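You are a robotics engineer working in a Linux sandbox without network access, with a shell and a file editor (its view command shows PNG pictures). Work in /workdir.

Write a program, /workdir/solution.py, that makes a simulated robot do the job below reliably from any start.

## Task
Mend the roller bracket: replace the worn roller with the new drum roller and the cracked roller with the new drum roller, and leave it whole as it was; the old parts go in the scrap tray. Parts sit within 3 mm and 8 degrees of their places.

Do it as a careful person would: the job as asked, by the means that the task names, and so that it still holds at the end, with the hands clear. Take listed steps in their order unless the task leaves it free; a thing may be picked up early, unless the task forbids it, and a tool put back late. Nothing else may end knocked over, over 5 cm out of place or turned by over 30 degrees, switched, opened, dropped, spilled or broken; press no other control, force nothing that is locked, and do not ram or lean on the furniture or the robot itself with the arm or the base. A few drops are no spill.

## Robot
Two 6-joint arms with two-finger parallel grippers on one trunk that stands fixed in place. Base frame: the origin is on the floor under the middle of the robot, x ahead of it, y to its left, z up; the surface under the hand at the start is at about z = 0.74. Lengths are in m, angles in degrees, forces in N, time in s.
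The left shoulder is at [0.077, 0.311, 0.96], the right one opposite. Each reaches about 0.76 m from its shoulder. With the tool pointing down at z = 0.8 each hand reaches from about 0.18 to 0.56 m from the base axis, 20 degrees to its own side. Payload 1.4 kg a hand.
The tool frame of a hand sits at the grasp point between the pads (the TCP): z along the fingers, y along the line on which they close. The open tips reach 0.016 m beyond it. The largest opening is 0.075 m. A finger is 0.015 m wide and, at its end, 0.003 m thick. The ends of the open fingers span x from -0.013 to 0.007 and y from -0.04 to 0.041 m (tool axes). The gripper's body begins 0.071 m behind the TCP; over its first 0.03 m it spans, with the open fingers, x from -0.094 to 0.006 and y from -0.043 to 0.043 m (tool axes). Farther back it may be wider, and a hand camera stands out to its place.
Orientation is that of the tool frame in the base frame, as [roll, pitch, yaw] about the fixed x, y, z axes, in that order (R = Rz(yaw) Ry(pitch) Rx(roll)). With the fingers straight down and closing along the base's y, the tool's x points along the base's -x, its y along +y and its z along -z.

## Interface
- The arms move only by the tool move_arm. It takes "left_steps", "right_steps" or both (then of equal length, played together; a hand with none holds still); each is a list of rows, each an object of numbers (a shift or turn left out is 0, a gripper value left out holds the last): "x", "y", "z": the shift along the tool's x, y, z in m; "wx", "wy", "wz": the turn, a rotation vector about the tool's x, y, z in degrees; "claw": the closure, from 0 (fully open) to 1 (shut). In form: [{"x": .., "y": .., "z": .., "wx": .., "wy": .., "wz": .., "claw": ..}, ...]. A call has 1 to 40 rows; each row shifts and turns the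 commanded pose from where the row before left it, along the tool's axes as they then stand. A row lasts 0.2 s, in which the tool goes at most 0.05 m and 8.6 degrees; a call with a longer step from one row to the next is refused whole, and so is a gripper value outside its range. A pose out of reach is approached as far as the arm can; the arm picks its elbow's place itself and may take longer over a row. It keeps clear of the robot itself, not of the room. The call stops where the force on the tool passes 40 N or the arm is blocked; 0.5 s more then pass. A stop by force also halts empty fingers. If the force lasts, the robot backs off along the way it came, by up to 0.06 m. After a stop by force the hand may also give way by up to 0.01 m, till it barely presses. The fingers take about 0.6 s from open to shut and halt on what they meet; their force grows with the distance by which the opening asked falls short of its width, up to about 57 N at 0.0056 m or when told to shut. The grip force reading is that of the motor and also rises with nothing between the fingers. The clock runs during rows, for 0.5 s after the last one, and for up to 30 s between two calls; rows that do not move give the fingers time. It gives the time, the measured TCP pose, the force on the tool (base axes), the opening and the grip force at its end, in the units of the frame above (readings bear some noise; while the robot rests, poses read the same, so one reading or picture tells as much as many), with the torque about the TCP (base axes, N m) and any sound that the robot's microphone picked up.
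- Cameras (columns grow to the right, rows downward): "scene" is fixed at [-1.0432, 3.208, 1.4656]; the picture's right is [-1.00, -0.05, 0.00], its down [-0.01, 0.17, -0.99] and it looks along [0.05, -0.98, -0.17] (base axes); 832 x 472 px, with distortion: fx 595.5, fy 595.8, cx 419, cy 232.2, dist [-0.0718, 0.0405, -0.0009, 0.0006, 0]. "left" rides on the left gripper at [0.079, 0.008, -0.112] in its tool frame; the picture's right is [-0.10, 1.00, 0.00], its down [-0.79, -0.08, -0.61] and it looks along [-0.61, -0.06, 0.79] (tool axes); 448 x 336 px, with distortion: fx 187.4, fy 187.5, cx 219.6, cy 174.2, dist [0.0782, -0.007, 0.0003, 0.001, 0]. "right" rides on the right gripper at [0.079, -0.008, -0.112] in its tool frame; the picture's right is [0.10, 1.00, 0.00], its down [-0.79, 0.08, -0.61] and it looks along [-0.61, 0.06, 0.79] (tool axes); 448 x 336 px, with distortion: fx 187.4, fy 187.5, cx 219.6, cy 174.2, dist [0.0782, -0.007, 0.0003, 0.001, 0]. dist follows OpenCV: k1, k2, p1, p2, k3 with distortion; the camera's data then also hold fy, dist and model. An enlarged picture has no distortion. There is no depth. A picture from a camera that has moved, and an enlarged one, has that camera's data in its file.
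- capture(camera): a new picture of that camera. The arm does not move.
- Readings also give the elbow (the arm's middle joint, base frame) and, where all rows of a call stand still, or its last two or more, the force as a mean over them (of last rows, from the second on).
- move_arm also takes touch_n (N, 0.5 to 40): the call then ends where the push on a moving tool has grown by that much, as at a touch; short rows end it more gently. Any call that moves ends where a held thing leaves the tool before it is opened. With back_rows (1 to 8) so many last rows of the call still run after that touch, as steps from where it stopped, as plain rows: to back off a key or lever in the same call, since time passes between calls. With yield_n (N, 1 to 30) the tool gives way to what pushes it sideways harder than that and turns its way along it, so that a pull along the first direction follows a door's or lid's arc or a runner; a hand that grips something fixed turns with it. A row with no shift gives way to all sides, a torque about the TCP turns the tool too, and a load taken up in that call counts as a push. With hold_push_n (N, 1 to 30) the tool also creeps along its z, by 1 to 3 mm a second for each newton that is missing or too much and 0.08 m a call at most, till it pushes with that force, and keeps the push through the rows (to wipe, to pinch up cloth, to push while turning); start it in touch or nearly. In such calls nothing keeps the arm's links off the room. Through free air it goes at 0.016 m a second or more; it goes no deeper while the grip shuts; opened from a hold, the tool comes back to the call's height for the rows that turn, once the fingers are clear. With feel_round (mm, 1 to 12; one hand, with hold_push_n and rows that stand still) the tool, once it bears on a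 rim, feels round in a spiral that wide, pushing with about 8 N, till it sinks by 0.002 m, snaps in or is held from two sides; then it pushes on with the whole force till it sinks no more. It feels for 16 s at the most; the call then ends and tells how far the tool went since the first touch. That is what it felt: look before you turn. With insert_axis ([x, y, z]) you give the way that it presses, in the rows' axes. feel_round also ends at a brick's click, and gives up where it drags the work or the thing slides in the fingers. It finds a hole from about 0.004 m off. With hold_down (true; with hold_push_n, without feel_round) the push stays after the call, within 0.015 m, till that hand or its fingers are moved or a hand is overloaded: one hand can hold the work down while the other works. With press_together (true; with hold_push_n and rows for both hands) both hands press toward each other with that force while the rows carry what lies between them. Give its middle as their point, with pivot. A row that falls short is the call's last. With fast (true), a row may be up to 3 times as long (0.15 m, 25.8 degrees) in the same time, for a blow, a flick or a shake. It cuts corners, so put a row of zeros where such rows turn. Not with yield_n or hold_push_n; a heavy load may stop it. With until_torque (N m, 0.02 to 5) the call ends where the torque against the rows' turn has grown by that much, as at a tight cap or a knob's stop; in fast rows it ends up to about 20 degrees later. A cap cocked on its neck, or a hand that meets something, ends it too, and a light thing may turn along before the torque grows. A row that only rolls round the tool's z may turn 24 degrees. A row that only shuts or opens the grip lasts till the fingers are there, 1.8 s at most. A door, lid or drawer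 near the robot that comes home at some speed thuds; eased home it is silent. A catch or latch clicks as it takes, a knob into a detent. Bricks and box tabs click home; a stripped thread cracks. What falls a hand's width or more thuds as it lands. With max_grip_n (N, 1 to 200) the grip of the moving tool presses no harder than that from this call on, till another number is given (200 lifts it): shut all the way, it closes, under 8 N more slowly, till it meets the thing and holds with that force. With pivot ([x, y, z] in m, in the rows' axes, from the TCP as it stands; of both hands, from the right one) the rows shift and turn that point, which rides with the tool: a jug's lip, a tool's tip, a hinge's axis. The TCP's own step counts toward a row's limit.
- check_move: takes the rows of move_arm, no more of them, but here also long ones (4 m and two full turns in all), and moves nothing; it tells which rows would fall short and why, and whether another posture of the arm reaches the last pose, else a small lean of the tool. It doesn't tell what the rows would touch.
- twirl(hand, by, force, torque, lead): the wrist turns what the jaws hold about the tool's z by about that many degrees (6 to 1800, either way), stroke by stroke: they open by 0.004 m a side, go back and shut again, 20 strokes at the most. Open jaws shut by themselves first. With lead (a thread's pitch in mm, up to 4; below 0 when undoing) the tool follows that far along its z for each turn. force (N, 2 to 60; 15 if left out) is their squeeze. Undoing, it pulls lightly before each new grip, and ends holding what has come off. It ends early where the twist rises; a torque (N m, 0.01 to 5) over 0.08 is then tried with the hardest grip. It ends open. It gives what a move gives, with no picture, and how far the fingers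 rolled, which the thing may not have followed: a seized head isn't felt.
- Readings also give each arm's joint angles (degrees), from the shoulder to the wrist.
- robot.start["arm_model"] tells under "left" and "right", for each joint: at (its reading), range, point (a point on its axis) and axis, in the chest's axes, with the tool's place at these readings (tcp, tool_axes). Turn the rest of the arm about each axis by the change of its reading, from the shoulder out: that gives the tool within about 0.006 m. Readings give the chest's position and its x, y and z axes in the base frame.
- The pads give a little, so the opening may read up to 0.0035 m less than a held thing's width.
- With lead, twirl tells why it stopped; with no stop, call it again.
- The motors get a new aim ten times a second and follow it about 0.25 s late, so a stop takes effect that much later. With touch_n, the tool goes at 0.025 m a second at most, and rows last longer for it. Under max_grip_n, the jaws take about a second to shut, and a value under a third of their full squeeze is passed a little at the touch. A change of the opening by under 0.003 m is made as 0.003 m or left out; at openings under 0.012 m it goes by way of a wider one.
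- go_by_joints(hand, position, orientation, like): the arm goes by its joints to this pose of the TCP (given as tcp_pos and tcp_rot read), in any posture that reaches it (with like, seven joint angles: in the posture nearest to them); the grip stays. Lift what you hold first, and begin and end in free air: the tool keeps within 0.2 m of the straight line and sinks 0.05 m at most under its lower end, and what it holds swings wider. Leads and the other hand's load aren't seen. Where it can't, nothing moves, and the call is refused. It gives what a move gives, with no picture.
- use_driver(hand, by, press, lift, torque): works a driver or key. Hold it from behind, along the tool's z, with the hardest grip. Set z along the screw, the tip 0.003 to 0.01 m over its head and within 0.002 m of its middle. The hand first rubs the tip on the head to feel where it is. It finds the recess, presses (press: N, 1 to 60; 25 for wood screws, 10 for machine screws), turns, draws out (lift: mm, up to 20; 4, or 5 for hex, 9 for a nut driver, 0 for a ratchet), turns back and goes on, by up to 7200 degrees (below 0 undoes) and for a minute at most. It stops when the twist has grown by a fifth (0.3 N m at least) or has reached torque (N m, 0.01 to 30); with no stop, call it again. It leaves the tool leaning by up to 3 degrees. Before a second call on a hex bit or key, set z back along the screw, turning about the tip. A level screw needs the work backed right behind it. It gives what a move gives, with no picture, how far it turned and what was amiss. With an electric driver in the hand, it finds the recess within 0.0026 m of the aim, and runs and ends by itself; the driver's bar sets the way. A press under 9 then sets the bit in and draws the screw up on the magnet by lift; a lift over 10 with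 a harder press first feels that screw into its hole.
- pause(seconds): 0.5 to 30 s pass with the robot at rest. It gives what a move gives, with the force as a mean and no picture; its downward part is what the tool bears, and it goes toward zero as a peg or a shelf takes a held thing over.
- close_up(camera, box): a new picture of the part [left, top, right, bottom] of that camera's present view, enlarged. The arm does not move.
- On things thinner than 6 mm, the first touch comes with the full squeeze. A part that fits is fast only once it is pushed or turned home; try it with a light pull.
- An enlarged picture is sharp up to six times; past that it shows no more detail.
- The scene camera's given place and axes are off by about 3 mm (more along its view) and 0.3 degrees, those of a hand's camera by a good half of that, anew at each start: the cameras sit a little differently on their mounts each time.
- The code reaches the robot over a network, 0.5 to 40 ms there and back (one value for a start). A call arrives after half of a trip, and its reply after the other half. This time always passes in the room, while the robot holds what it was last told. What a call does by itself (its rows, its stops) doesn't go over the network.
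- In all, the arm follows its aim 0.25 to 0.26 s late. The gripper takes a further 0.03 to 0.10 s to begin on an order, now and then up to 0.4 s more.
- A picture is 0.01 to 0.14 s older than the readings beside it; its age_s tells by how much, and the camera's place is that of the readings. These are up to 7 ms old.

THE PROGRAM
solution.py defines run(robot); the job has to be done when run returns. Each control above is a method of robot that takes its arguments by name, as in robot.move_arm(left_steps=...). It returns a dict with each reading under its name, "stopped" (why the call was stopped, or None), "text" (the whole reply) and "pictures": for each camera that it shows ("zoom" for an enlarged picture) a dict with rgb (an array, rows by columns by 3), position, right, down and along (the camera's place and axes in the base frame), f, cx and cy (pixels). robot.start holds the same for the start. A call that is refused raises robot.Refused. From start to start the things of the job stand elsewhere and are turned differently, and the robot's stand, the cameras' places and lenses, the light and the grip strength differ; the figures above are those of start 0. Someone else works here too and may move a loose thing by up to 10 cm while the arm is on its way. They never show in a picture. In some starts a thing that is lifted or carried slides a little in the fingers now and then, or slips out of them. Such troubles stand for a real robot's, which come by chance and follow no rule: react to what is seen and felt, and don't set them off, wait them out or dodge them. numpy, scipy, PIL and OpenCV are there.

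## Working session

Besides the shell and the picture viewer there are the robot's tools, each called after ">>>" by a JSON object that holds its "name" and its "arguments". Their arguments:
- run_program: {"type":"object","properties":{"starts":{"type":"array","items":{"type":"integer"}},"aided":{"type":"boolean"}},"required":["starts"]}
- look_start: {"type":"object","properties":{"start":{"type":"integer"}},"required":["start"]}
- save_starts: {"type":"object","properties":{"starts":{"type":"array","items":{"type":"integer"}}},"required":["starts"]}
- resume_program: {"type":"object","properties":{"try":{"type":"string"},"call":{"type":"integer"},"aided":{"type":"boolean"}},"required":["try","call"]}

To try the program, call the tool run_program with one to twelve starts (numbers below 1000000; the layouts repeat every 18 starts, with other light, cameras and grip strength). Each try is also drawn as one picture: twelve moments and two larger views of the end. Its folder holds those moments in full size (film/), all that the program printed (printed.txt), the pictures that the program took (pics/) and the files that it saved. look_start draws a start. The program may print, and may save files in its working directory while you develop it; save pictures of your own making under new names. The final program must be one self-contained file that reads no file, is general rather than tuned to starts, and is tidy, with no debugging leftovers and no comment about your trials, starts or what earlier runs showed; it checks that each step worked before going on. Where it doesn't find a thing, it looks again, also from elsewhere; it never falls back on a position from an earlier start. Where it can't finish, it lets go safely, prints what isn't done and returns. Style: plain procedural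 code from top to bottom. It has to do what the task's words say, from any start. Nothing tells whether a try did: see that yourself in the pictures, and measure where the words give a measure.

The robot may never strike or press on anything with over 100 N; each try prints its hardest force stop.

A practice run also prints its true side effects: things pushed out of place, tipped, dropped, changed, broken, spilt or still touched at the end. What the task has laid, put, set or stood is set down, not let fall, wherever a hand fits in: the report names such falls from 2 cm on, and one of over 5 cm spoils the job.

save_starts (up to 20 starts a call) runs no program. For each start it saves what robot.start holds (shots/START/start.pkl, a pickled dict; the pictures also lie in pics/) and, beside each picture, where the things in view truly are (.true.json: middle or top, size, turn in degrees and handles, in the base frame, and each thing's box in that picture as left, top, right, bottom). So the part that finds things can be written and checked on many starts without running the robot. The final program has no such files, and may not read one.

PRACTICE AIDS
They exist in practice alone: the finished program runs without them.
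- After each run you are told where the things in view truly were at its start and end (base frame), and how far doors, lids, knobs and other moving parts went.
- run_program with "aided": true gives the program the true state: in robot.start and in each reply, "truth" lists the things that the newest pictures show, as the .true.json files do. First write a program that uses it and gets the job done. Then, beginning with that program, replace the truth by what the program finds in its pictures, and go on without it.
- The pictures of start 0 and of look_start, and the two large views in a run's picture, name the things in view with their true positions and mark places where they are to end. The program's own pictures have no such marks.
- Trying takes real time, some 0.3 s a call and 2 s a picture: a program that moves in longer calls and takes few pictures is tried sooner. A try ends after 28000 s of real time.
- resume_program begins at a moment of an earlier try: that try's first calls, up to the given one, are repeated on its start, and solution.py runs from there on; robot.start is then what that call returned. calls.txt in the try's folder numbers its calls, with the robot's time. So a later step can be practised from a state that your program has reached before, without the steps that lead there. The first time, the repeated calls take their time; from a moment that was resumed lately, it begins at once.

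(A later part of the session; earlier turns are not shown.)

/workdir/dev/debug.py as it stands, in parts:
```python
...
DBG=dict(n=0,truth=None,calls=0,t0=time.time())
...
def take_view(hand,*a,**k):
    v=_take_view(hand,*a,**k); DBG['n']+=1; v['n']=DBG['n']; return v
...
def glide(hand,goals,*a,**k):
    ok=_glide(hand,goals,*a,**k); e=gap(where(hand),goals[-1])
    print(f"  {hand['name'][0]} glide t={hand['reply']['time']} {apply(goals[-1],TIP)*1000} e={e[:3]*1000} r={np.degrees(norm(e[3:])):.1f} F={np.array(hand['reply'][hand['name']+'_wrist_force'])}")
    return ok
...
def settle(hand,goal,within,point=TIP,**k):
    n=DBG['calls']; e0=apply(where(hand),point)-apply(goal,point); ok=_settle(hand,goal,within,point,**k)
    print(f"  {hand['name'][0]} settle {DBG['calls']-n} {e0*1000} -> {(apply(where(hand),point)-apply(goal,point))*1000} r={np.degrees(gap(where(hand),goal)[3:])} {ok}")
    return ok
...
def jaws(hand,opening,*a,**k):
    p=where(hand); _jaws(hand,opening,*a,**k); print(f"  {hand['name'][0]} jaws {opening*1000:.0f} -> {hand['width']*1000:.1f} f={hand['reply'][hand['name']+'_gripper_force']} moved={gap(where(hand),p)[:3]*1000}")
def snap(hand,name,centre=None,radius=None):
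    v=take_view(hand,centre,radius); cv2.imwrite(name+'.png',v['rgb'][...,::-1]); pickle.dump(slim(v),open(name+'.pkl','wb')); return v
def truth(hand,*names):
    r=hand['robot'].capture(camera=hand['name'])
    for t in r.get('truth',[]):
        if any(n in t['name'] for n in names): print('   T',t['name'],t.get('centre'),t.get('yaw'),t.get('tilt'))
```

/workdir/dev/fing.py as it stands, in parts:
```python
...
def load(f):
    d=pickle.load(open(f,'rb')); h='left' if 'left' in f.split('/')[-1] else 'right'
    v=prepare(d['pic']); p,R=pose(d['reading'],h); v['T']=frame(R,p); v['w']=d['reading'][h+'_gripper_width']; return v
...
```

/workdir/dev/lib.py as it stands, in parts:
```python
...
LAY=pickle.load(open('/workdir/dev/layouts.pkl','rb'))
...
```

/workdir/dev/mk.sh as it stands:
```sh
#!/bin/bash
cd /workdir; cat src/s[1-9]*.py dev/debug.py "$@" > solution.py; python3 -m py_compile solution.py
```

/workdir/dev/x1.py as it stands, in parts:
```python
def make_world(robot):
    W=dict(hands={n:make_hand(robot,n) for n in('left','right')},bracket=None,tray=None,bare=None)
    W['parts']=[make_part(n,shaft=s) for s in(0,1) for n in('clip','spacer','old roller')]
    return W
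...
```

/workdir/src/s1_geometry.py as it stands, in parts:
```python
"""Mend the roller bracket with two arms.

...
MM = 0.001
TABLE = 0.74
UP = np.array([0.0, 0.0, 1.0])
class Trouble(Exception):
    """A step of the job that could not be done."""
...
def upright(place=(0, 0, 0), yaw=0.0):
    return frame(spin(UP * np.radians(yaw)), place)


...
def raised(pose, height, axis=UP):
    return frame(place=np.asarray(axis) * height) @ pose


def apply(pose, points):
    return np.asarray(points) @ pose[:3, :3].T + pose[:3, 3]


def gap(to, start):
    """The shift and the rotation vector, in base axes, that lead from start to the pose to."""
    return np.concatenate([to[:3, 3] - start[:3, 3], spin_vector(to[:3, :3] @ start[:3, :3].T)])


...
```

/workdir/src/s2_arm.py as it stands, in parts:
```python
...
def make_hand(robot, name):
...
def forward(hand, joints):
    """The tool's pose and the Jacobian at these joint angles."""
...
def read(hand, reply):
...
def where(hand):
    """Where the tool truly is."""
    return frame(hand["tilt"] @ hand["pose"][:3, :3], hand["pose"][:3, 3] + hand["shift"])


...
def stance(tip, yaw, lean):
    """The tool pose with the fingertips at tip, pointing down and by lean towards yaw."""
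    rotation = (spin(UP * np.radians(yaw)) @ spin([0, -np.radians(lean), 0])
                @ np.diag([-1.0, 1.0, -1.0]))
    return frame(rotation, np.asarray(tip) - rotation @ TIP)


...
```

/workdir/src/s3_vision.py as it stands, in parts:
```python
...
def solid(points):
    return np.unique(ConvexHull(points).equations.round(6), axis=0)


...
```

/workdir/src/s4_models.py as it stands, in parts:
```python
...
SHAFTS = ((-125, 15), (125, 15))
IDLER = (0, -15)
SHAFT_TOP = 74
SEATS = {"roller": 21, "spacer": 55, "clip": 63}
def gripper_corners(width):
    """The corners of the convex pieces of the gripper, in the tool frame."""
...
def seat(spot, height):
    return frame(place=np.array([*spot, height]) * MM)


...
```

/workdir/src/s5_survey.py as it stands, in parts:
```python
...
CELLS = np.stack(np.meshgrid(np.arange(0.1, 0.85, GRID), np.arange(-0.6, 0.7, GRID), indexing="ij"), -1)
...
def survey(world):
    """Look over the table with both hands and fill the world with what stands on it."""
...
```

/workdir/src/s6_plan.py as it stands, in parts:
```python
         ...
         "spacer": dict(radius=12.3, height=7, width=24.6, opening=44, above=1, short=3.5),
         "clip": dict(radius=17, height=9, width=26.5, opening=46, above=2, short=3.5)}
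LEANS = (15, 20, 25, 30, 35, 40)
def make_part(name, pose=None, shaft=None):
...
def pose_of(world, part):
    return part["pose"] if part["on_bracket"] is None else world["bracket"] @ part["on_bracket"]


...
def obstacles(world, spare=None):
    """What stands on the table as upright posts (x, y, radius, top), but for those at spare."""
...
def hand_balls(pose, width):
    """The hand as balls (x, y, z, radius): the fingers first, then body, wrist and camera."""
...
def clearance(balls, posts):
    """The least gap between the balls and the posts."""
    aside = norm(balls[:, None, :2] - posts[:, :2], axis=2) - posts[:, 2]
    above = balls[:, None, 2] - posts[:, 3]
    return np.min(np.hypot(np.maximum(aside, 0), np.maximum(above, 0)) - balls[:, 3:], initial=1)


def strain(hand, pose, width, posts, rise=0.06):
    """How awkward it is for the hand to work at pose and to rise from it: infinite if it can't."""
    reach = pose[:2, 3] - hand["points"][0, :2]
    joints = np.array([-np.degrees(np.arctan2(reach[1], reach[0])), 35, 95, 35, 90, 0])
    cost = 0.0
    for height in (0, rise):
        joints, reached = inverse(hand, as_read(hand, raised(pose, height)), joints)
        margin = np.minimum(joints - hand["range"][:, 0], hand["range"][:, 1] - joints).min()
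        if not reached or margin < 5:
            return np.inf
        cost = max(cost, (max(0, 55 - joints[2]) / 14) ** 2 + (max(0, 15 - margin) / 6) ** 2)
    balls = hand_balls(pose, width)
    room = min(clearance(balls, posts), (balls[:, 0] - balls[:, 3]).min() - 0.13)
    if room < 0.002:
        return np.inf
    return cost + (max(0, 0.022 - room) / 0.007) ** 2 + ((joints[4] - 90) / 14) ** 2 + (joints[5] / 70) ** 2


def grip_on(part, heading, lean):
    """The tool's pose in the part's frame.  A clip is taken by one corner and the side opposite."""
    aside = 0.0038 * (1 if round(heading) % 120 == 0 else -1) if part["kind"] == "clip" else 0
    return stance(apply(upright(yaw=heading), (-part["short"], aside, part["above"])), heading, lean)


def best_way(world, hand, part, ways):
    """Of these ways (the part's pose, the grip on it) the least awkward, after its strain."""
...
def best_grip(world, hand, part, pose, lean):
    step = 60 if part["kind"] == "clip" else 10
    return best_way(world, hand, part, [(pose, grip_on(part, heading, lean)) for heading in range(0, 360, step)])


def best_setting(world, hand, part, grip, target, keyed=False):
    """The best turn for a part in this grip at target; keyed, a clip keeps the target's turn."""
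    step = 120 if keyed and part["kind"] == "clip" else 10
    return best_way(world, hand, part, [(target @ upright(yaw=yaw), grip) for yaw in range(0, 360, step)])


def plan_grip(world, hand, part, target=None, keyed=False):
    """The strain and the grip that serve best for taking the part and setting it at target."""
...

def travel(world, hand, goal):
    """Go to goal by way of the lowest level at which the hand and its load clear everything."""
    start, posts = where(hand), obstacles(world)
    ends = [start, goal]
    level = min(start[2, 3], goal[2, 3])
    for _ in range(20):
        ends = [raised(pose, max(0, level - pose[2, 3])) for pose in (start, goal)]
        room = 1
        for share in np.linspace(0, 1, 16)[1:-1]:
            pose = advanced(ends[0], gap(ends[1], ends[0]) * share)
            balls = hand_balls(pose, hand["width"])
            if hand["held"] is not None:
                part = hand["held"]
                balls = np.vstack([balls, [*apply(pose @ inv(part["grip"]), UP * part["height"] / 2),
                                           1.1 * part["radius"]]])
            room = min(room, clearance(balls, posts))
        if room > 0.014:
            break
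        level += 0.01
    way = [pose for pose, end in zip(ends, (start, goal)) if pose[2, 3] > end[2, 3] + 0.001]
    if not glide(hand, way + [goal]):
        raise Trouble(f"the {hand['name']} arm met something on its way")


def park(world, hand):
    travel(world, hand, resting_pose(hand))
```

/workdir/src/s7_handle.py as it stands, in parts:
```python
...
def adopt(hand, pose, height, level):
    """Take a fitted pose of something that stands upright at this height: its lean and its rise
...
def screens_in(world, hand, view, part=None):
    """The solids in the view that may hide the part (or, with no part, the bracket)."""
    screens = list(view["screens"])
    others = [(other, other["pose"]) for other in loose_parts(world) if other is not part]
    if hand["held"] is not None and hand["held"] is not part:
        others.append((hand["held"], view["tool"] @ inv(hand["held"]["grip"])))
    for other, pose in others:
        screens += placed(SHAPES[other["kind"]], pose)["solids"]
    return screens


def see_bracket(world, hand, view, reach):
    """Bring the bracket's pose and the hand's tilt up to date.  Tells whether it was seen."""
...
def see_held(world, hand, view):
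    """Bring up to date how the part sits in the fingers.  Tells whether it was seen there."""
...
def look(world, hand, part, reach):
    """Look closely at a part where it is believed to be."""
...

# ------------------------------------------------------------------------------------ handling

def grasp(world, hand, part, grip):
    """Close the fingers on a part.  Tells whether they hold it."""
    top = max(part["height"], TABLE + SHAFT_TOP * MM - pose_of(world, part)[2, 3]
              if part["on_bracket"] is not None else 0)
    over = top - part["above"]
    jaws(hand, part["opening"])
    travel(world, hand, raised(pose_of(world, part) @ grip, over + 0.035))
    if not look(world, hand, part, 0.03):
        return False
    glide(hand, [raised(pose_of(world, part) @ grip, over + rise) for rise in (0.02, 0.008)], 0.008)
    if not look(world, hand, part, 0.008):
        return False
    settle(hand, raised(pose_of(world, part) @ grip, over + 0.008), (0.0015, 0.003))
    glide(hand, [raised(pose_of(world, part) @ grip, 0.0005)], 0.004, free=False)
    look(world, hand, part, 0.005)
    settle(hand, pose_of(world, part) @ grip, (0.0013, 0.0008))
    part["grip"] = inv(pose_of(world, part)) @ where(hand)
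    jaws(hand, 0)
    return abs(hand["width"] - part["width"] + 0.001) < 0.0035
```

View /tmp/m1.png

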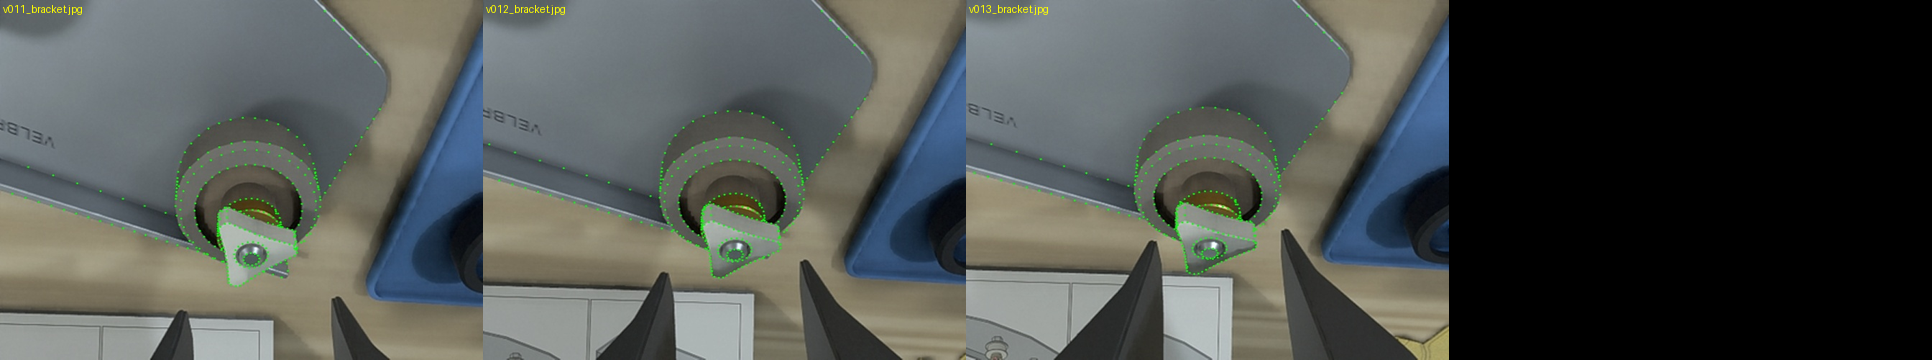

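View /tmp/m2.png

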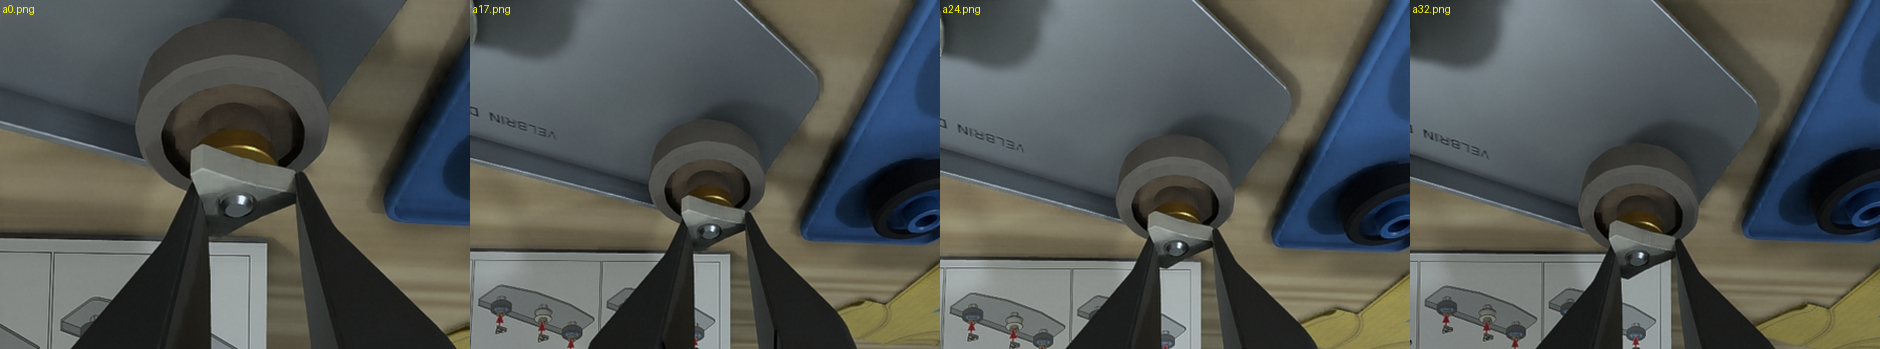

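```bash
cd /workdir; sed -i 's/min() - 0.13)/min() - 0.15)/' src/s6_plan.py; cat > /tmp/t.py <<'E'
exec(open('/workdir/dev/lib.py').read())
class R: start=pickle.load(open('/workdir/runs/005_start0/start.pkl','rb'))
H={n:make_hand(R,n) for n in('left','right')}
def bb(a,b): return (norm(a[:,None,:3]-b[:,:3],axis=2)-a[:,3:]-b[:,3]).min()
for s in range(18):
    b=[t for t in LAY[s] if t['name']=='roller bracket'][0]
    W=dict(hands=H,bracket=upright((*b['centre'][:2],TABLE),b['yaw']),tray=None,parts=[make_part(n,shaft=k) for k in(0,1) for n in('clip','spacer','old roller')])
    for k,(a,o) in enumerate((('left','right'),('right','left'))):
        clip=W['parts'][3*k]; c,grip=plan_grip(W,H[a],clip); T=pose_of(W,clip)@grip
        A=np.vstack([hand_balls(raised(T,z),0.046) for z in(0,0.04,0.08)]); sx=SHAFTS[k][0]
        out=[]
        for name,spots,w in(('plate',[(x*np.sign(sx),y,5) for x in(-20,0,20,40,60,75) for y in(-15,0,15,30,42)],0),('pulley',[(0,-15,40)],0.066),('clip',[(0,-15,66)],0.044)):
            best=(np.inf,)
            for sp in spots:
                p=apply(W['bracket'],np.array(sp)*MM); posts=obstacles(W,p if name!='plate' else None); posts=posts[posts[:,3]>TABLE+0.006]
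                d=p[:2]-H[o]['points'][0,:2]; hd=np.degrees(np.arctan2(d[1],d[0]))
                for lean in(10,20,30,40,50):
                    for dy in range(-45,46,15):
                        P=stance(p,hd+dy,lean); B=hand_balls(P,w); g=bb(A,B)
                        if g<0.005: continue
                        cost=strain(H[o],P,w,posts)+(max(0,0.04-g)/0.012)**2
                        if cost<best[0]: best=(round(cost,1),sp[:2],lean,dy,round(g*1000),round(clearance(B,posts)*1000))
            out.append(f'{name} {best}'.replace('np.float64','').replace('np.int64',''))
        print(s,a,round(c,1),round(np.degrees(np.arccos(-T[2,2]))),' | '.join(out))
E
python3 /tmp/t.py | tr -d '(),'
```

```text
0 left 0.7 20 plate 7.7 20 42 40 0 66 3 | pulley 0.1 0 -15 50 0 36 40 | clip 0.5 0 -15 50 0 31 58
0 right 0.3 20 plate 5.6 -20 30 10 0 42 6 | pulley 0.5 0 -15 50 0 32 47 | clip 0.4 0 -15 50 0 32 69
1 left 0.1 20 plate 8.8 20 42 40 -15 65 2 | pulley 0.0 0 -15 50 0 46 23 | clip 0.0 0 -15 50 0 41 33
1 right 0.6 20 plate 5.2 -20 30 10 -15 37 6 | pulley 0.2 0 -15 50 0 34 52 | clip 0.0 0 -15 50 0 39 71
2 left 0.0 20 plate 7.3 20 30 20 -15 45 4 | pulley 0.0 0 -15 50 0 44 42 | clip 0.0 0 -15 50 0 43 65
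2 right 0.2 20 plate 6.4 -20 30 10 30 43 6 | pulley 0.0 0 -15 40 0 40 46 | clip 0.0 0 -15 40 0 39 68
3 left 0.7 20 plate 5.3 20 30 10 0 43 6 | pulley 0.7 0 -15 50 0 30 48 | clip 0.6 0 -15 50 0 30 69
3 right 0.6 20 plate 5.9 -20 30 10 45 44 6 | pulley 0.0 0 -15 50 0 46 24 | clip 0.0 0 -15 50 0 41 34
4 left 0.4 20 plate 9.9 -60 -15 50 0 7 11 | pulley 0.4 0 -15 50 0 33 51 | clip 0.0 0 -15 50 0 37 70
4 right 5.6 40 plate 6.0 -20 30 10 45 36 6 | pulley 1.4 0 -15 40 0 26 21 | clip 0.0 0 -15 50 0 43 23
5 left 0.2 20 plate 6.0 20 30 10 -45 36 6 | pulley 1.0 0 -15 30 0 28 26 | clip 0.0 0 -15 40 0 38 30
5 right 0.2 20 plate 5.1 -20 30 10 0 38 6 | pulley 0.0 0 -15 50 0 40 52 | clip 0.0 0 -15 50 0 45 71
6 left 0.2 20 plate 7.7 20 30 20 -30 45 4 | pulley 0.0 0 -15 40 0 40 47 | clip 0.0 0 -15 40 0 40 68
6 right 0.0 20 plate 5.6 -20 30 10 15 43 6 | pulley 0.0 0 -15 50 0 44 42 | clip 0.0 0 -15 50 0 43 65
7 left 0.2 20 plate 8.0 20 42 30 0 50 2 | pulley 0.0 0 -15 40 0 39 46 | clip 0.0 0 -15 40 0 38 68
7 right 0.0 20 plate 7.1 -20 30 20 15 45 4 | pulley 0.0 0 -15 50 0 44 42 | clip 0.0 0 -15 50 0 43 65
8 left 0.0 20 plate 5.2 20 30 10 -30 44 6 | pulley 0.0 0 -15 40 0 39 46 | clip 0.0 0 -15 40 0 38 68
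8 right 0.0 20 plate 5.9 -20 30 10 30 43 6 | pulley 0.0 0 -15 40 0 39 46 | clip 0.0 0 -15 40 0 39 68
9 left 0.2 20 plate 8.0 20 42 30 -15 51 3 | pulley 0.0 0 -15 40 0 40 47 | clip 0.0 0 -15 40 0 40 68
9 right 0.0 20 plate 5.2 -20 30 10 15 42 6 | pulley 0.0 0 -15 50 0 49 42 | clip 0.0 0 -15 50 0 47 64
10 left 0.2 20 plate inf | pulley 0.0 0 -15 50 0 39 41 | clip 0.3 0 -15 50 0 34 51
10 right 1.1 25 plate 5.0 -20 30 10 0 50 6 | pulley 1.5 0 -15 50 -15 34 45 | clip 1.5 0 -15 50 -15 35 68
11 left 0.5 20 plate 5.6 20 30 10 -30 40 6 | pulley 0.0 0 -15 40 0 42 43 | clip 0.0 0 -15 40 0 42 61
11 right 0.4 20 plate 5.0 -20 30 10 15 43 7 | pulley 0.0 0 -15 50 0 42 43 | clip 0.0 0 -15 50 0 41 66
12 left 0.4 20 plate 6.1 20 30 10 -15 37 6 | pulley 0.0 0 -15 40 0 42 45 | clip 0.0 0 -15 40 0 41 68
12 right 0.2 20 plate 5.0 -20 30 10 15 43 6 | pulley 0.0 0 -15 50 0 43 42 | clip 0.0 0 -15 50 0 42 66
13 left 0.1 20 plate 8.1 20 42 30 0 50 2 | pulley 0.0 0 -15 40 0 40 46 | clip 0.0 0 -15 40 0 39 68
13 right 0.0 20 plate 5.2 -20 30 10 15 42 6 | pulley 0.0 0 -15 50 0 49 42 | clip 0.0 0 -15 50 0 47 64
14 left 0.2 20 plate 8.1 20 42 30 0 50 2 | pulley 0.0 0 -15 40 0 39 46 | clip 0.0 0 -15 40 0 39 68
14 right 0.0 20 plate 5.2 -20 30 10 15 42 6 | pulley 0.0 0 -15 50 0 46 42 | clip 0.0 0 -15 50 0 44 65
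15 left 0.0 20 plate 5.2 20 30 10 -30 44 6 | pulley 0.0 0 -15 40 0 39 46 | clip 0.0 0 -15 40 0 38 68
15 right 0.0 20 plate 5.3 -20 30 10 30 43 6 | pulley 0.0 0 -15 40 0 40 47 | clip 0.0 0 -15 40 0 40 68
16 left 0.0 20 plate 8.5 20 42 30 15 50 2 | pulley 0.0 0 -15 50 0 41 43 | clip 0.0 0 -15 50 0 40 66
16 right 0.3 20 plate 5.3 -20 30 10 15 39 6 | pulley 0.0 0 -15 40 0 41 46 | clip 0.0 0 -15 40 0 41 69
17 left 0.3 20 plate 8.6 20 30 40 45 68 9 | pulley 0.0 0 -15 50 0 46 23 | clip 0.0 0 -15 50 0 41 33
17 right 0.6 20 plate 5.1 -20 30 10 0 38 6 | pulley 0.0 0 -15 50 0 40 52 | clip 0.0 0 -15 50 0 45 71
```

```bash
cd /workdir/src
python3 - <<'E'
s=open('s6_plan.py').read()
s=s.replace('''         "clip": dict(radius=17, height=9, width=26.5, opening=46, above=2, short=3.5)}''','''         "clip": dict(radius=17, height=9, width=26.5, opening=46, above=2, short=3.5),
         "pulley": dict(radius=25, height=34, width=50, opening=68, above=14, short=4)}''')
s=s.replace('''    room = min(clearance(balls, posts), (balls[:, 0] - balls[:, 3]).min() - 0.15)
''','''    room = min(clearance(balls, posts), (balls[:, 0] - balls[:, 3]).min() - 0.145,
               (balls[8:, 2] - balls[8:, 3]).min() - TABLE)
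''')
s=s.replace('''def travel(''','''def plan_steadying(world, helper, pulley, other):
    """The grip on the idler pulley that leaves most room for the other hand, which works at other."""
    theirs = np.vstack([hand_balls(raised(other, height), 0.046) for height in (0, 0.04, 0.08)])
    best = (np.inf, None)
    for lean in LEANS + (45, 50):
        for heading in range(0, 360, 10):
            cost, pose, grip = best_way(world, helper, pulley, [(pose_of(world, pulley), grip_on(pulley, heading, lean))])
            if grip is not None:
                ours = hand_balls(pose @ grip, pulley["opening"])
                room = np.min(norm(ours[:, None, :3] - theirs[:, :3], axis=2) - ours[:, 3:] - theirs[:, 3])
                cost += (max(0, 0.04 - room) / 0.009) ** 2 + ((lean - 20) / 16) ** 2
                if cost < best[0]:
                    best = (cost, grip)
    if best[1] is None:
        raise Trouble("the other hand cannot reach the bracket to hold it down")
    return best[1]


def free_spots(world, part):
    """Places of bare table with room for the part and the fingers, the nearest to it first."""
    spots = CELLS[::4, ::4][world["bare"][::4, ::4] > part["radius"] + 0.02]
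    posts = obstacles(world, None if part["pose"] is None else part["pose"][:3, 3])
    room = (norm(spots[:, None] - posts[:, :2], axis=2) - posts[:, 2]).min(1)
    return spots[room > part["opening"] / 2 + 0.022]


def choose_spot(world, hand, part, grip, then=None):
    """Where on the table the hand best lays the part, for itself or for the hand then."""
    start = (where(hand) if hand["held"] is part else pose_of(world, part))[:2, 3]
    spots = free_spots(world, part)
    way = norm(spots - start, axis=1) / 0.1
    if then is not None:
        way += sum(np.maximum(norm(spots - each["points"][0, :2], axis=1) - 0.48, 0) / 0.03 for each in (hand, then))
    best = (np.inf, None)
    for index in np.argsort(way)[:120]:
        if way[index] < best[0]:
            target = upright((*spots[index], TABLE))
            cost, pose, _ = best_setting(world, hand, part, grip, target)
            if then is not None and cost + way[index] < best[0]:
                cost += min(best_grip(world, then, part, target, lean)[0] for lean in (20, 30))
            if cost + way[index] < best[0]:
                best = (cost + way[index], pose)
    if best[1] is None:
        raise Trouble(f"there is no free place for the {part['name']}")
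    return best[1]


def travel(''')
open('s6_plan.py','w').write(s)
s=open('s7_handle.py').read()
s=s.replace('''    screens = list(view["screens"])
''','''    screens = list(view["screens"])
    for other in world["hands"].values():
        if other is not hand and norm(where(other)[:3, 3] - where(hand)[:3, 3]) < 0.3:
            screens += [solid(apply(where(other), corners)) for corners in gripper_corners(other["width"])]
''')
s=s[:s.index('# ------------------------------------------------------------------------------------ handling')]
s+='''# ------------------------------------------------------------------------------------ handling

def over_shaft(world, part):
    """How far a part has to rise to be clear of its shaft."""
    return 0 if part["on_bracket"] is None else SHAFT_TOP * MM - part["on_bracket"][2, 3]


def recall(hand, part):
    """Go back to the correction of the readings that held where the hand last met this part."""
    hand["tilt"], hand["shift"] = part["known"].get(hand["name"], (hand["tilt"], hand["shift"]))


def grasp(world, hand, part, grip):
    """Close the fingers on a part.  Tells whether they hold it."""
    over = max(part["height"], over_shaft(world, part)) - part["above"]
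    jaws(hand, part["opening"])
    recall(hand, part)
    travel(world, hand, raised(pose_of(world, part) @ grip, over + 0.035))
    if not look(world, hand, part, 0.03):
        return False
    glide(hand, [raised(pose_of(world, part) @ grip, over + rise) for rise in (0.02, 0.008)], 0.008)
    if not look(world, hand, part, 0.008):
        return False
    settle(hand, raised(pose_of(world, part) @ grip, over + 0.008), (0.002, 0.004))
    glide(hand, [raised(pose_of(world, part) @ grip, -0.0005)], 0.005, free=False)
    look(world, hand, part, 0.005)
    settle(hand, pose_of(world, part) @ grip, (0.0016, 0.0014), tries=5)
    part["grip"] = inv(pose_of(world, part)) @ where(hand)
    jaws(hand, 0)
    return abs(hand["width"] - part["width"] + 0.001) < 0.0035


def let_go(hand, part, rise):
    jaws(hand, part["opening"])
    hand["held"] = None
    glide(hand, [raised(where(hand), rise)], 0.01)


def lift(world, hand, part):
    """Draw a gripped part straight up, clear of its shaft if it is on one."""
    rise = over_shaft(world, part) + 0.018
    glide(hand, [raised(where(hand), rise)], 0.005, free=False)
    part.update(pose=None, on_bracket=None, known={})
    hand["held"] = part


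def pull_off(world, hand, helper, clip, grip):
    """Pull a clip off its shaft while the helper holds the bracket down by the idler pulley."""
    pulley = make_part("idler pulley")
    pulley["on_bracket"] = seat(IDLER, SEATS["roller"])
    if not grasp(world, helper, pulley, plan_steadying(world, helper, pulley, pose_of(world, clip) @ grip)):
        raise Trouble("no hold on the idler")
    steady = helper["joints"]
    bear(helper, steady, np.linspace(0, -32, 9)[1:])
    if not grasp(world, hand, clip, grip):
        raise Trouble("no hold on the clip")
    joints, start = hand["joints"], where(hand)
    for force in range(8, 42, 3):
        bear(hand, joints, [force - 1.5, force], rest=1)
        if where(hand)[2, 3] - start[2, 3] > 0.014 + 0.00025 * force:
            break
    clip.update(pose=None, on_bracket=None, known={})
    hand["held"] = clip
    glide(hand, [raised(start, max(0.04, where(hand)[2, 3] - start[2, 3]))])
    bear(helper, steady, np.linspace(-32, 0, 7)[1:])
    let_go(helper, pulley, 0.07)
    park(world, helper)


def held_pose(hand):
    return where(hand) @ inv(hand["held"]["grip"])


def check_held(world, hand):
    part = hand["held"]
    view = take_view(hand, apply(held_pose(hand), UP * part["height"] / 2), part["radius"] + 0.014)
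    return see_held(world, hand, view)


def touch_down(hand, goal, deepest):
    """Lower the tool along the upright line through goal till it meets something."""
    glide(hand, [goal], 0.005, free=False)
    while where(hand)[2, 3] > goal[2, 3] - deepest:
        height = where(hand)[2, 3]
        glide(hand, [raised(goal, height - 0.006 - goal[2, 3])], 0.003, free=False)
        if height - where(hand)[2, 3] < 0.002:
            return True
    return False


def set_down(world, hand, pose):
    """Stand the held part at pose and let go of it."""
    part = hand["held"]
    travel(world, hand, raised(pose @ part["grip"], 0.025))
    touch_down(hand, raised(pose @ part["grip"], 0.002), 0.025)
    jaws(hand, 0)
    part["pose"] = adopt(hand, held_pose(hand), pose[2, 3], False)
    part["known"] = {hand["name"]: (hand["tilt"], hand["shift"])}
    let_go(hand, part, part["height"] + 0.02)


def fit_on(world, hand, shaft):
    """Put the held part on a shaft."""
    part = hand["held"]
    home = seat(SHAFTS[shaft], SEATS[part["kind"]])
    pose = best_setting(world, hand, part, part["grip"], world["bracket"] @ home, True)[1]
    home = inv(world["bracket"]) @ pose
    entry = SHAFT_TOP * MM - home[2, 3]

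    def goal(height):
        pose = raised(world["bracket"] @ home, height)
        return pose @ part["grip"]

    def see(reach):
        centre = apply(world["bracket"] @ home, UP * (entry - 0.02))
        view = take_view(hand, centre, 0.08)
        return see_bracket(world, hand, view, reach) and check_held(world, hand)

    travel(world, hand, goal(entry + 0.028))
    see(0.03)
    glide(hand, [goal(entry + 0.016), goal(entry + 0.006)], 0.005)
    see(0.008)
    settle(hand, goal(entry + 0.005), (0.0007, 0.003), inv(part["grip"])[:3, 3])
    glide(hand, [goal(entry - 0.009)], 0.002, free=False)
    touch_down(hand, goal(0), 0.01)
    if part["kind"] == "clip":
        joints = hand["joints"]
        for force in range(6, 36, 4):
            bear(hand, joints, [2 - force, -force])
        bear(hand, joints, np.linspace(-34, 0, 7))
    height = held_pose(hand)[2, 3] - (world["bracket"] @ home)[2, 3]
    part.update(on_bracket=home, pose=None, known={})
    let_go(hand, part, entry + 0.02)
    return height


'''
open('s7_handle.py','w').write(s)
s=open('../dev/debug.py').read()
s+='''
_bear=bear
def bear(hand,joints,forces,*a,**k):
    p=forward(hand,joints)[0]; ok=_bear(hand,joints,forces,*a,**k); e=gap(hand['pose'],p); r=hand['reply']
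    F=lambda n:np.array(r.get(n+'_mean force',r[n+'_wrist_force']))
    print(f"  {hand['name'][0]} bear {forces[-1]} d={e[:3]*1000} r={np.degrees(e[3:])} L={F('left')} R={F('right')} w={hand['width']*1000:.1f}")
    return ok
'''
open('../dev/debug.py','w').write(s)
E
cat > /workdir/dev/x2.py <<'E'
def make_world(robot):
    W=dict(hands={n:make_hand(robot,n) for n in('left','right')},bracket=None,tray=None,bare=None)
    W['parts']=[make_part(n,shaft=s) for s in(0,1) for n in('clip','spacer','old roller')]
    return W
def run(robot):
    W=make_world(robot); survey(W); L=W['hands']['left']; R=W['hands']['right']
    clip,spacer,old=W['parts'][:3]; new=W['parts'][6]
    def say(x): print('#',x,DBG['calls'],round(time.time()-DBG['t0']))
    def ctr(): return apply(W['bracket'],np.array([*SHAFTS[0],45])*MM)
    say('pull'); pull_off(W,L,R,clip,plan_grip(W,L,clip)[1]); check_held(W,L); snap(L,'s_clipoff',ctr(),0.05); truth(L,'bracket','clip')
    say('park clip'); set_down(W,L,choose_spot(W,L,clip,clip['grip'])); truth(L,'clip'); print(clip['pose'][:3,3]*1000)
    for p in(spacer,old):
        say('take '+p['name']); print(grasp(W,L,p,plan_grip(W,L,p)[1])); lift(W,L,p); check_held(W,L); snap(L,'s_off'+p['kind'],ctr(),0.05)
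        say('park'); set_down(W,L,choose_spot(W,L,p,p['grip'],R if p is old else None)); truth(L,'spacer' if p is spacer else 'worn'); print(p['pose'][:3,3]*1000)
    for p in(new,spacer,clip):
        say('take '+p['name']); print(grasp(W,L,p,plan_grip(W,L,p,W['bracket']@seat(SHAFTS[0],SEATS[p['kind']]),True)[1])); lift(W,L,p); check_held(W,L)
        say('fit'); print('height',fit_on(W,L,0)*1000); snap(L,'s_on'+p['kind'],ctr(),0.05); truth(L,{'roller':'drum'}.get(p['kind'],p['kind']))
    say('end')
E
../dev/mk.sh dev/x2.py
```

```text
(no output)
```

>>> {"name": "run_program", "arguments": {"starts": [0], "aided": true}}

```text
start 0: the program ran to its end; ended at 253 s after 193 calls; force stops 0; side effects: none; picture: runs/014_start0/film.png
truly, at the start (base frame, m): roller bracket middle [0.467, 0.048, 0.777], turned -107.0 degrees; drum roller middle [0.448, 0.305, 0.761], turned -90.0 degrees; brass spacer middle [0.518, 0.163, 0.798], turned -107.0 degrees; idler pulley middle [0.453, 0.052, 0.778], turned -107.0 degrees; brass spacer middle [0.453, 0.052, 0.798], turned -107.0 degrees; drum roller middle [0.542, 0.305, 0.761], turned -90.0 degrees; brass spacer middle [0.445, -0.076, 0.798], turned -107.0 degrees; roller clip middle [0.521, 0.162, 0.807], turned -107.0 degrees; roller clip middle [0.456, 0.051, 0.807], turned -107.0 degrees; roller clip middle [0.448, -0.077, 0.807], turned -107.0 degrees; worn roller middle [0.518, 0.163, 0.778], turned -107.0 degrees; cracked roller middle [0.445, -0.076, 0.778], turned -107.0 degrees; scrap top [0.5, -0.235, 0.744], turned -89.0 degrees; scrap tray middle [0.5, -0.235, 0.755], turned -89.0 degrees; spares tray middle [0.495, 0.305, 0.746], turned -90.0 degrees; folded blue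 t-shirt middle [0.384, 0.479, 0.613], turned -89.0 degrees
truly, at the end (base frame, m): roller bracket middle [0.468, 0.048, 0.777], turned -107.0 degrees; drum roller middle [0.518, 0.163, 0.778], turned -119.0 degrees; brass spacer middle [0.518, 0.163, 0.798], turned -75.0 degrees; idler pulley middle [0.453, 0.052, 0.778], turned -107.0 degrees; brass spacer middle [0.452, 0.052, 0.798], turned -107.0 degrees; drum roller middle [0.542, 0.305, 0.761], turned -90.0 degrees; roller clip middle [0.512, 0.162, 0.815], turned -108.0 degrees; roller clip middle [0.456, 0.051, 0.807], turned -107.0 degrees; worn roller middle [0.354, 0.075, 0.757], turned -129.0 degrees; cracked roller middle [0.445, -0.076, 0.778], turned -107.0 degrees; scrap top [0.5, -0.235, 0.744], turned -89.0 degrees; spares tray middle [0.495, 0.305, 0.746], turned -90.0 degrees; roller bracket leaflet middle [0.734, -0.011, 0.873], turned -88.0 degrees; toiletry tray middle [0.405, 0.235, 0.583], turned -90.0 degrees; teal towel middle [0.493, -0.513, 0.76], its own corners [[0.414, -0.53, 0.743], [0.519, -0.437, 0.744], [0.629, -0.536, 0.743], [0.43, -0.612, 0.745]], 31% lying open; tray divider middle [0.355, 0.291, 0.597], turned 0.0 degrees
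.1  2.9]
    v48 see_loose 0.65/96 d=[-1.9 -0.9 -1.7] r=[ 0. -0.  0.]
  l settle 0 [ 0.2 -1.1  1.1] -> [ 0.2 -1.1  1.1] r=[-0.   0.2 -0.3] True
  l glide t=218.5 [417.1 205.9 741.5] e=[ 0.  -0.7  2.2] r=0.1 F=[-0.4 -0.7  2.6]
    v49 see_loose 0.63/96 d=[ 0.4  0.6 -0.2] r=[-0.   0.2  0.1]
  l settle 3 [-0.3 -1.3  1.9] -> [-0.2 -0.4  0.2] r=[ 0.3 -0.  -0.1] True
  l jaws 0 -> 26.0 f=56.5 moved=[ 0.1 -1.7  1. ]
True
  l glide t=225.4 [417.3 204.3 761.2] e=[ 4.1 -1.5  4.5] r=0.8 F=[ 1.1 -1.  -3.3]
    v50 see_held 0.67/73 d=[ 1.6 -1.2 -1.5] r=[ 0.  -1.8  0.7]
# fit 116 472
  l glide t=228.2 [520.  162.5 845.9] e=[ 7.4 -0.6  2. ] r=1.2 F=[-0.2  2.5  1.1]
    v51 see_bracket 0.76/304 d=[-0.5  1.   1. ] r=[ 0.1 -0.1  0. ]
    v52 see_held 0.72/72 d=[ 0.3  0.3 -0.5] r=[ 0.2  0.3 -0.1]
  l glide t=230.6 [519.  163.  824.4] e=[ 0.2 -1.5  0.6] r=0.2 F=[ 0.5 -0.5  2.3]
    v53 see_bracket 0.76/252 d=[ 0.6 -0.6 -0.8] r=[-0.  -0.1  0. ]
    v54 see_held 0.66/72 d=[-0.4 -0.3  0.8] r=[-0.   0.3  0. ]
  l settle 1 [-0.7 -1.3  3.2] -> [-0.3  0.3  0.5] r=[0.4 0.2 0.2] True
  l glide t=234.4 [519.8 162.8 808.5] e=[-0.2 -0.1  6.4] r=0.3 F=[ 0.2 -0.9 10. ]
  l glide t=235.5 [519.8 162.8 806.5] e=[-0.4 -0.4  8.3] r=0.2 F=[ 1.6 -0.7 10.8]
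  l glide t=236.9 [519.8 162.8 808.8] e=[-0.2  0.3  6. ] r=0.2 F=[-1.7 -0.3 11.3]
  l bear -6 d=[-0.9 -0.4  0.4] r=[ 0.1  0.1 -0.2] L=[-0.4 -0.1  5.5] R=[-3.7  3.3 -3.5] w=25.8
  l bear -10 d=[-1.1 -1.  -0.5] r=[ 0.   0.2 -0.2] L=[ 0.9 -0.2  8.9] R=[-3.6  3.1 -3.2] w=25.8
  l bear -14 d=[-1.5 -1.4 -1.5] r=[ 0.1  0.3 -0.2] L=[ 0.4 -0.2 13.4] R=[-3.5  3.2 -3.4] w=25.8
  l bear -18 d=[-1.7 -1.  -2.8] r=[ 0.1  0.4 -0.1] L=[ 0.3  0.2 16.6] R=[-3.3  3.3 -3.1] w=25.8
  l bear -22 d=[-2.8 -1.1 -4. ] r=[ 0.1  0.6 -0.2] L=[ 0.3 -0.1 20.6] R=[-3.   3.6 -3. ] w=25.8
  l bear -26 d=[-4.  -1.1 -5.6] r=[ 0.2  1.  -0.3] L=[-2.   0.6 23.4] R=[-3.6  3.1 -3.4] w=25.6
  l bear -30 d=[-5.9 -1.3 -8.4] r=[ 0.3  1.4 -0.3] L=[-0.8  0.2 26.4] R=[-3.4  3.3 -3.4] w=25.6
  l bear -34 d=[ -7.3  -0.6 -13.3] r=[ 0.5  2.  -0.4] L=[ 1.  -0.5 28.4] R=[-3.7  3.3 -3.2] w=25.6
  l bear 0.0 d=[-0.3 -0.5  2. ] r=[ 0.2 -0.2 -0.1] L=[-0.7  0.3  1.2] R=[-3.5  3.3 -3.3] w=25.6
  l jaws 46 -> 45.7 f=0.1 moved=[-0.3 -0.7  0. ]
  l glide t=253.2 [519.1 161.9 847.8] e=[-2.2  1.1 -0.1] r=0.7 F=[-0.4  0.8 -2.8]
height 10.32039390166406
   T roller clip [0.512, 0.162, 0.815] -108.0 48
   T roller clip [0.456, 0.051, 0.807] -107.0 0
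   T roller clip [0.448, -0.077, 0.807] -107.0 0
# end 133 605
```

```bash
cd /workdir; ls; ls src dev runs; wc -l src/*.py; ls runs/014_start0 | head -100
```

```text
__pycache__
dev
pics
runs
shots
solution.py
src
start0
dev:
ba.py
ba1.pkl
base.py
ctl.py
debug.py
dr.py
e1.py
fing.py
kin.py
layouts.pkl
lib.py
mk.sh
mont.py
pm.py
vis.py
x1.py
x2.py
x_survey.py

runs:
002_start0
003_start0
004_start0
005_start0
005_start21
005_start47
006_start0
006_start21
006_start47
007_start0
008_start0
009_start0
010_start0
010_start21
011_start18
011_start19
011_start20
011_start22
011_start23
011_start24
011_start26
011_start27
011_start28
011_start33
011_start34
011_start35
012_start0
013_start0
014_start0

src:
s1_geometry.py
s2_arm.py
s3_vision.py
s4_models.py
s5_survey.py
s6_plan.py
s7_handle.py
   77 src/s1_geometry.py
  178 src/s2_arm.py
  257 src/s3_vision.py
   84 src/s4_models.py
  190 src/s5_survey.py
  209 src/s6_plan.py
  217 src/s7_handle.py
 1212 total
calls.txt
film
film.png
pics
printed.txt
s_clipoff.pkl
s_clipoff.png
s_offroller.pkl
s_offroller.png
s_offspacer.pkl
s_offspacer.png
s_onclip.pkl
s_onclip.png
s_onroller.pkl
s_onroller.png
s_onspacer.pkl
s_onspacer.png
solution.py
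v011_bracket.jpg
v011_bracket.pkl
v012_bracket.jpg
v012_bracket.pkl
v013_bracket.jpg
v013_bracket.pkl
v014_bracket.jpg
v014_bracket.pkl
v015_bracket.jpg
v015_bracket.pkl
v016_bracket.jpg
v016_bracket.pkl
v017_held.jpg
v017_held.pkl
v019_bracket.jpg
v019_bracket.pkl
v020_bracket.jpg
v020_bracket.pkl
v021_bracket.jpg
v021_bracket.pkl
v022_held.jpg
v022_held.pkl
v024_bracket.jpg
v024_bracket.pkl
v025_bracket.jpg
v025_bracket.pkl
v026_bracket.jpg
v026_bracket.pkl
v027_held.jpg
v027_held.pkl
v029_loose.jpg
v029_loose.pkl
v030_loose.jpg
v030_loose.pkl
v031_loose.jpg
v031_loose.pkl
v032_held.jpg
v032_held.pkl
v033_bracket.jpg
v033_bracket.pkl
v034_held.jpg
v034_held.pkl
v035_bracket.jpg
v035_bracket.pkl
v036_held.jpg
v036_held.pkl
v038_loose.jpg
v038_loose.pkl
v039_loose.jpg
v039_loose.pkl
v040_loose.jpg
v040_loose.pkl
v041_held.jpg
v041_held.pkl
v042_bracket.jpg
v042_bracket.pkl
v043_held.jpg
v043_held.pkl
v044_bracket.jpg
v044_bracket.pkl
v045_held.jpg
v045_held.pkl
v047_loose.jpg
v047_loose.pkl
v048_loose.jpg
v048_loose.pkl
v049_loose.jpg
v049_loose.pkl
v050_held.jpg
v050_held.pkl
v051_bracket.jpg
v051_bracket.pkl
v052_held.jpg
v052_held.pkl
v053_bracket.jpg
v053_bracket.pkl
v054_held.jpg
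v054_held.pkl
```

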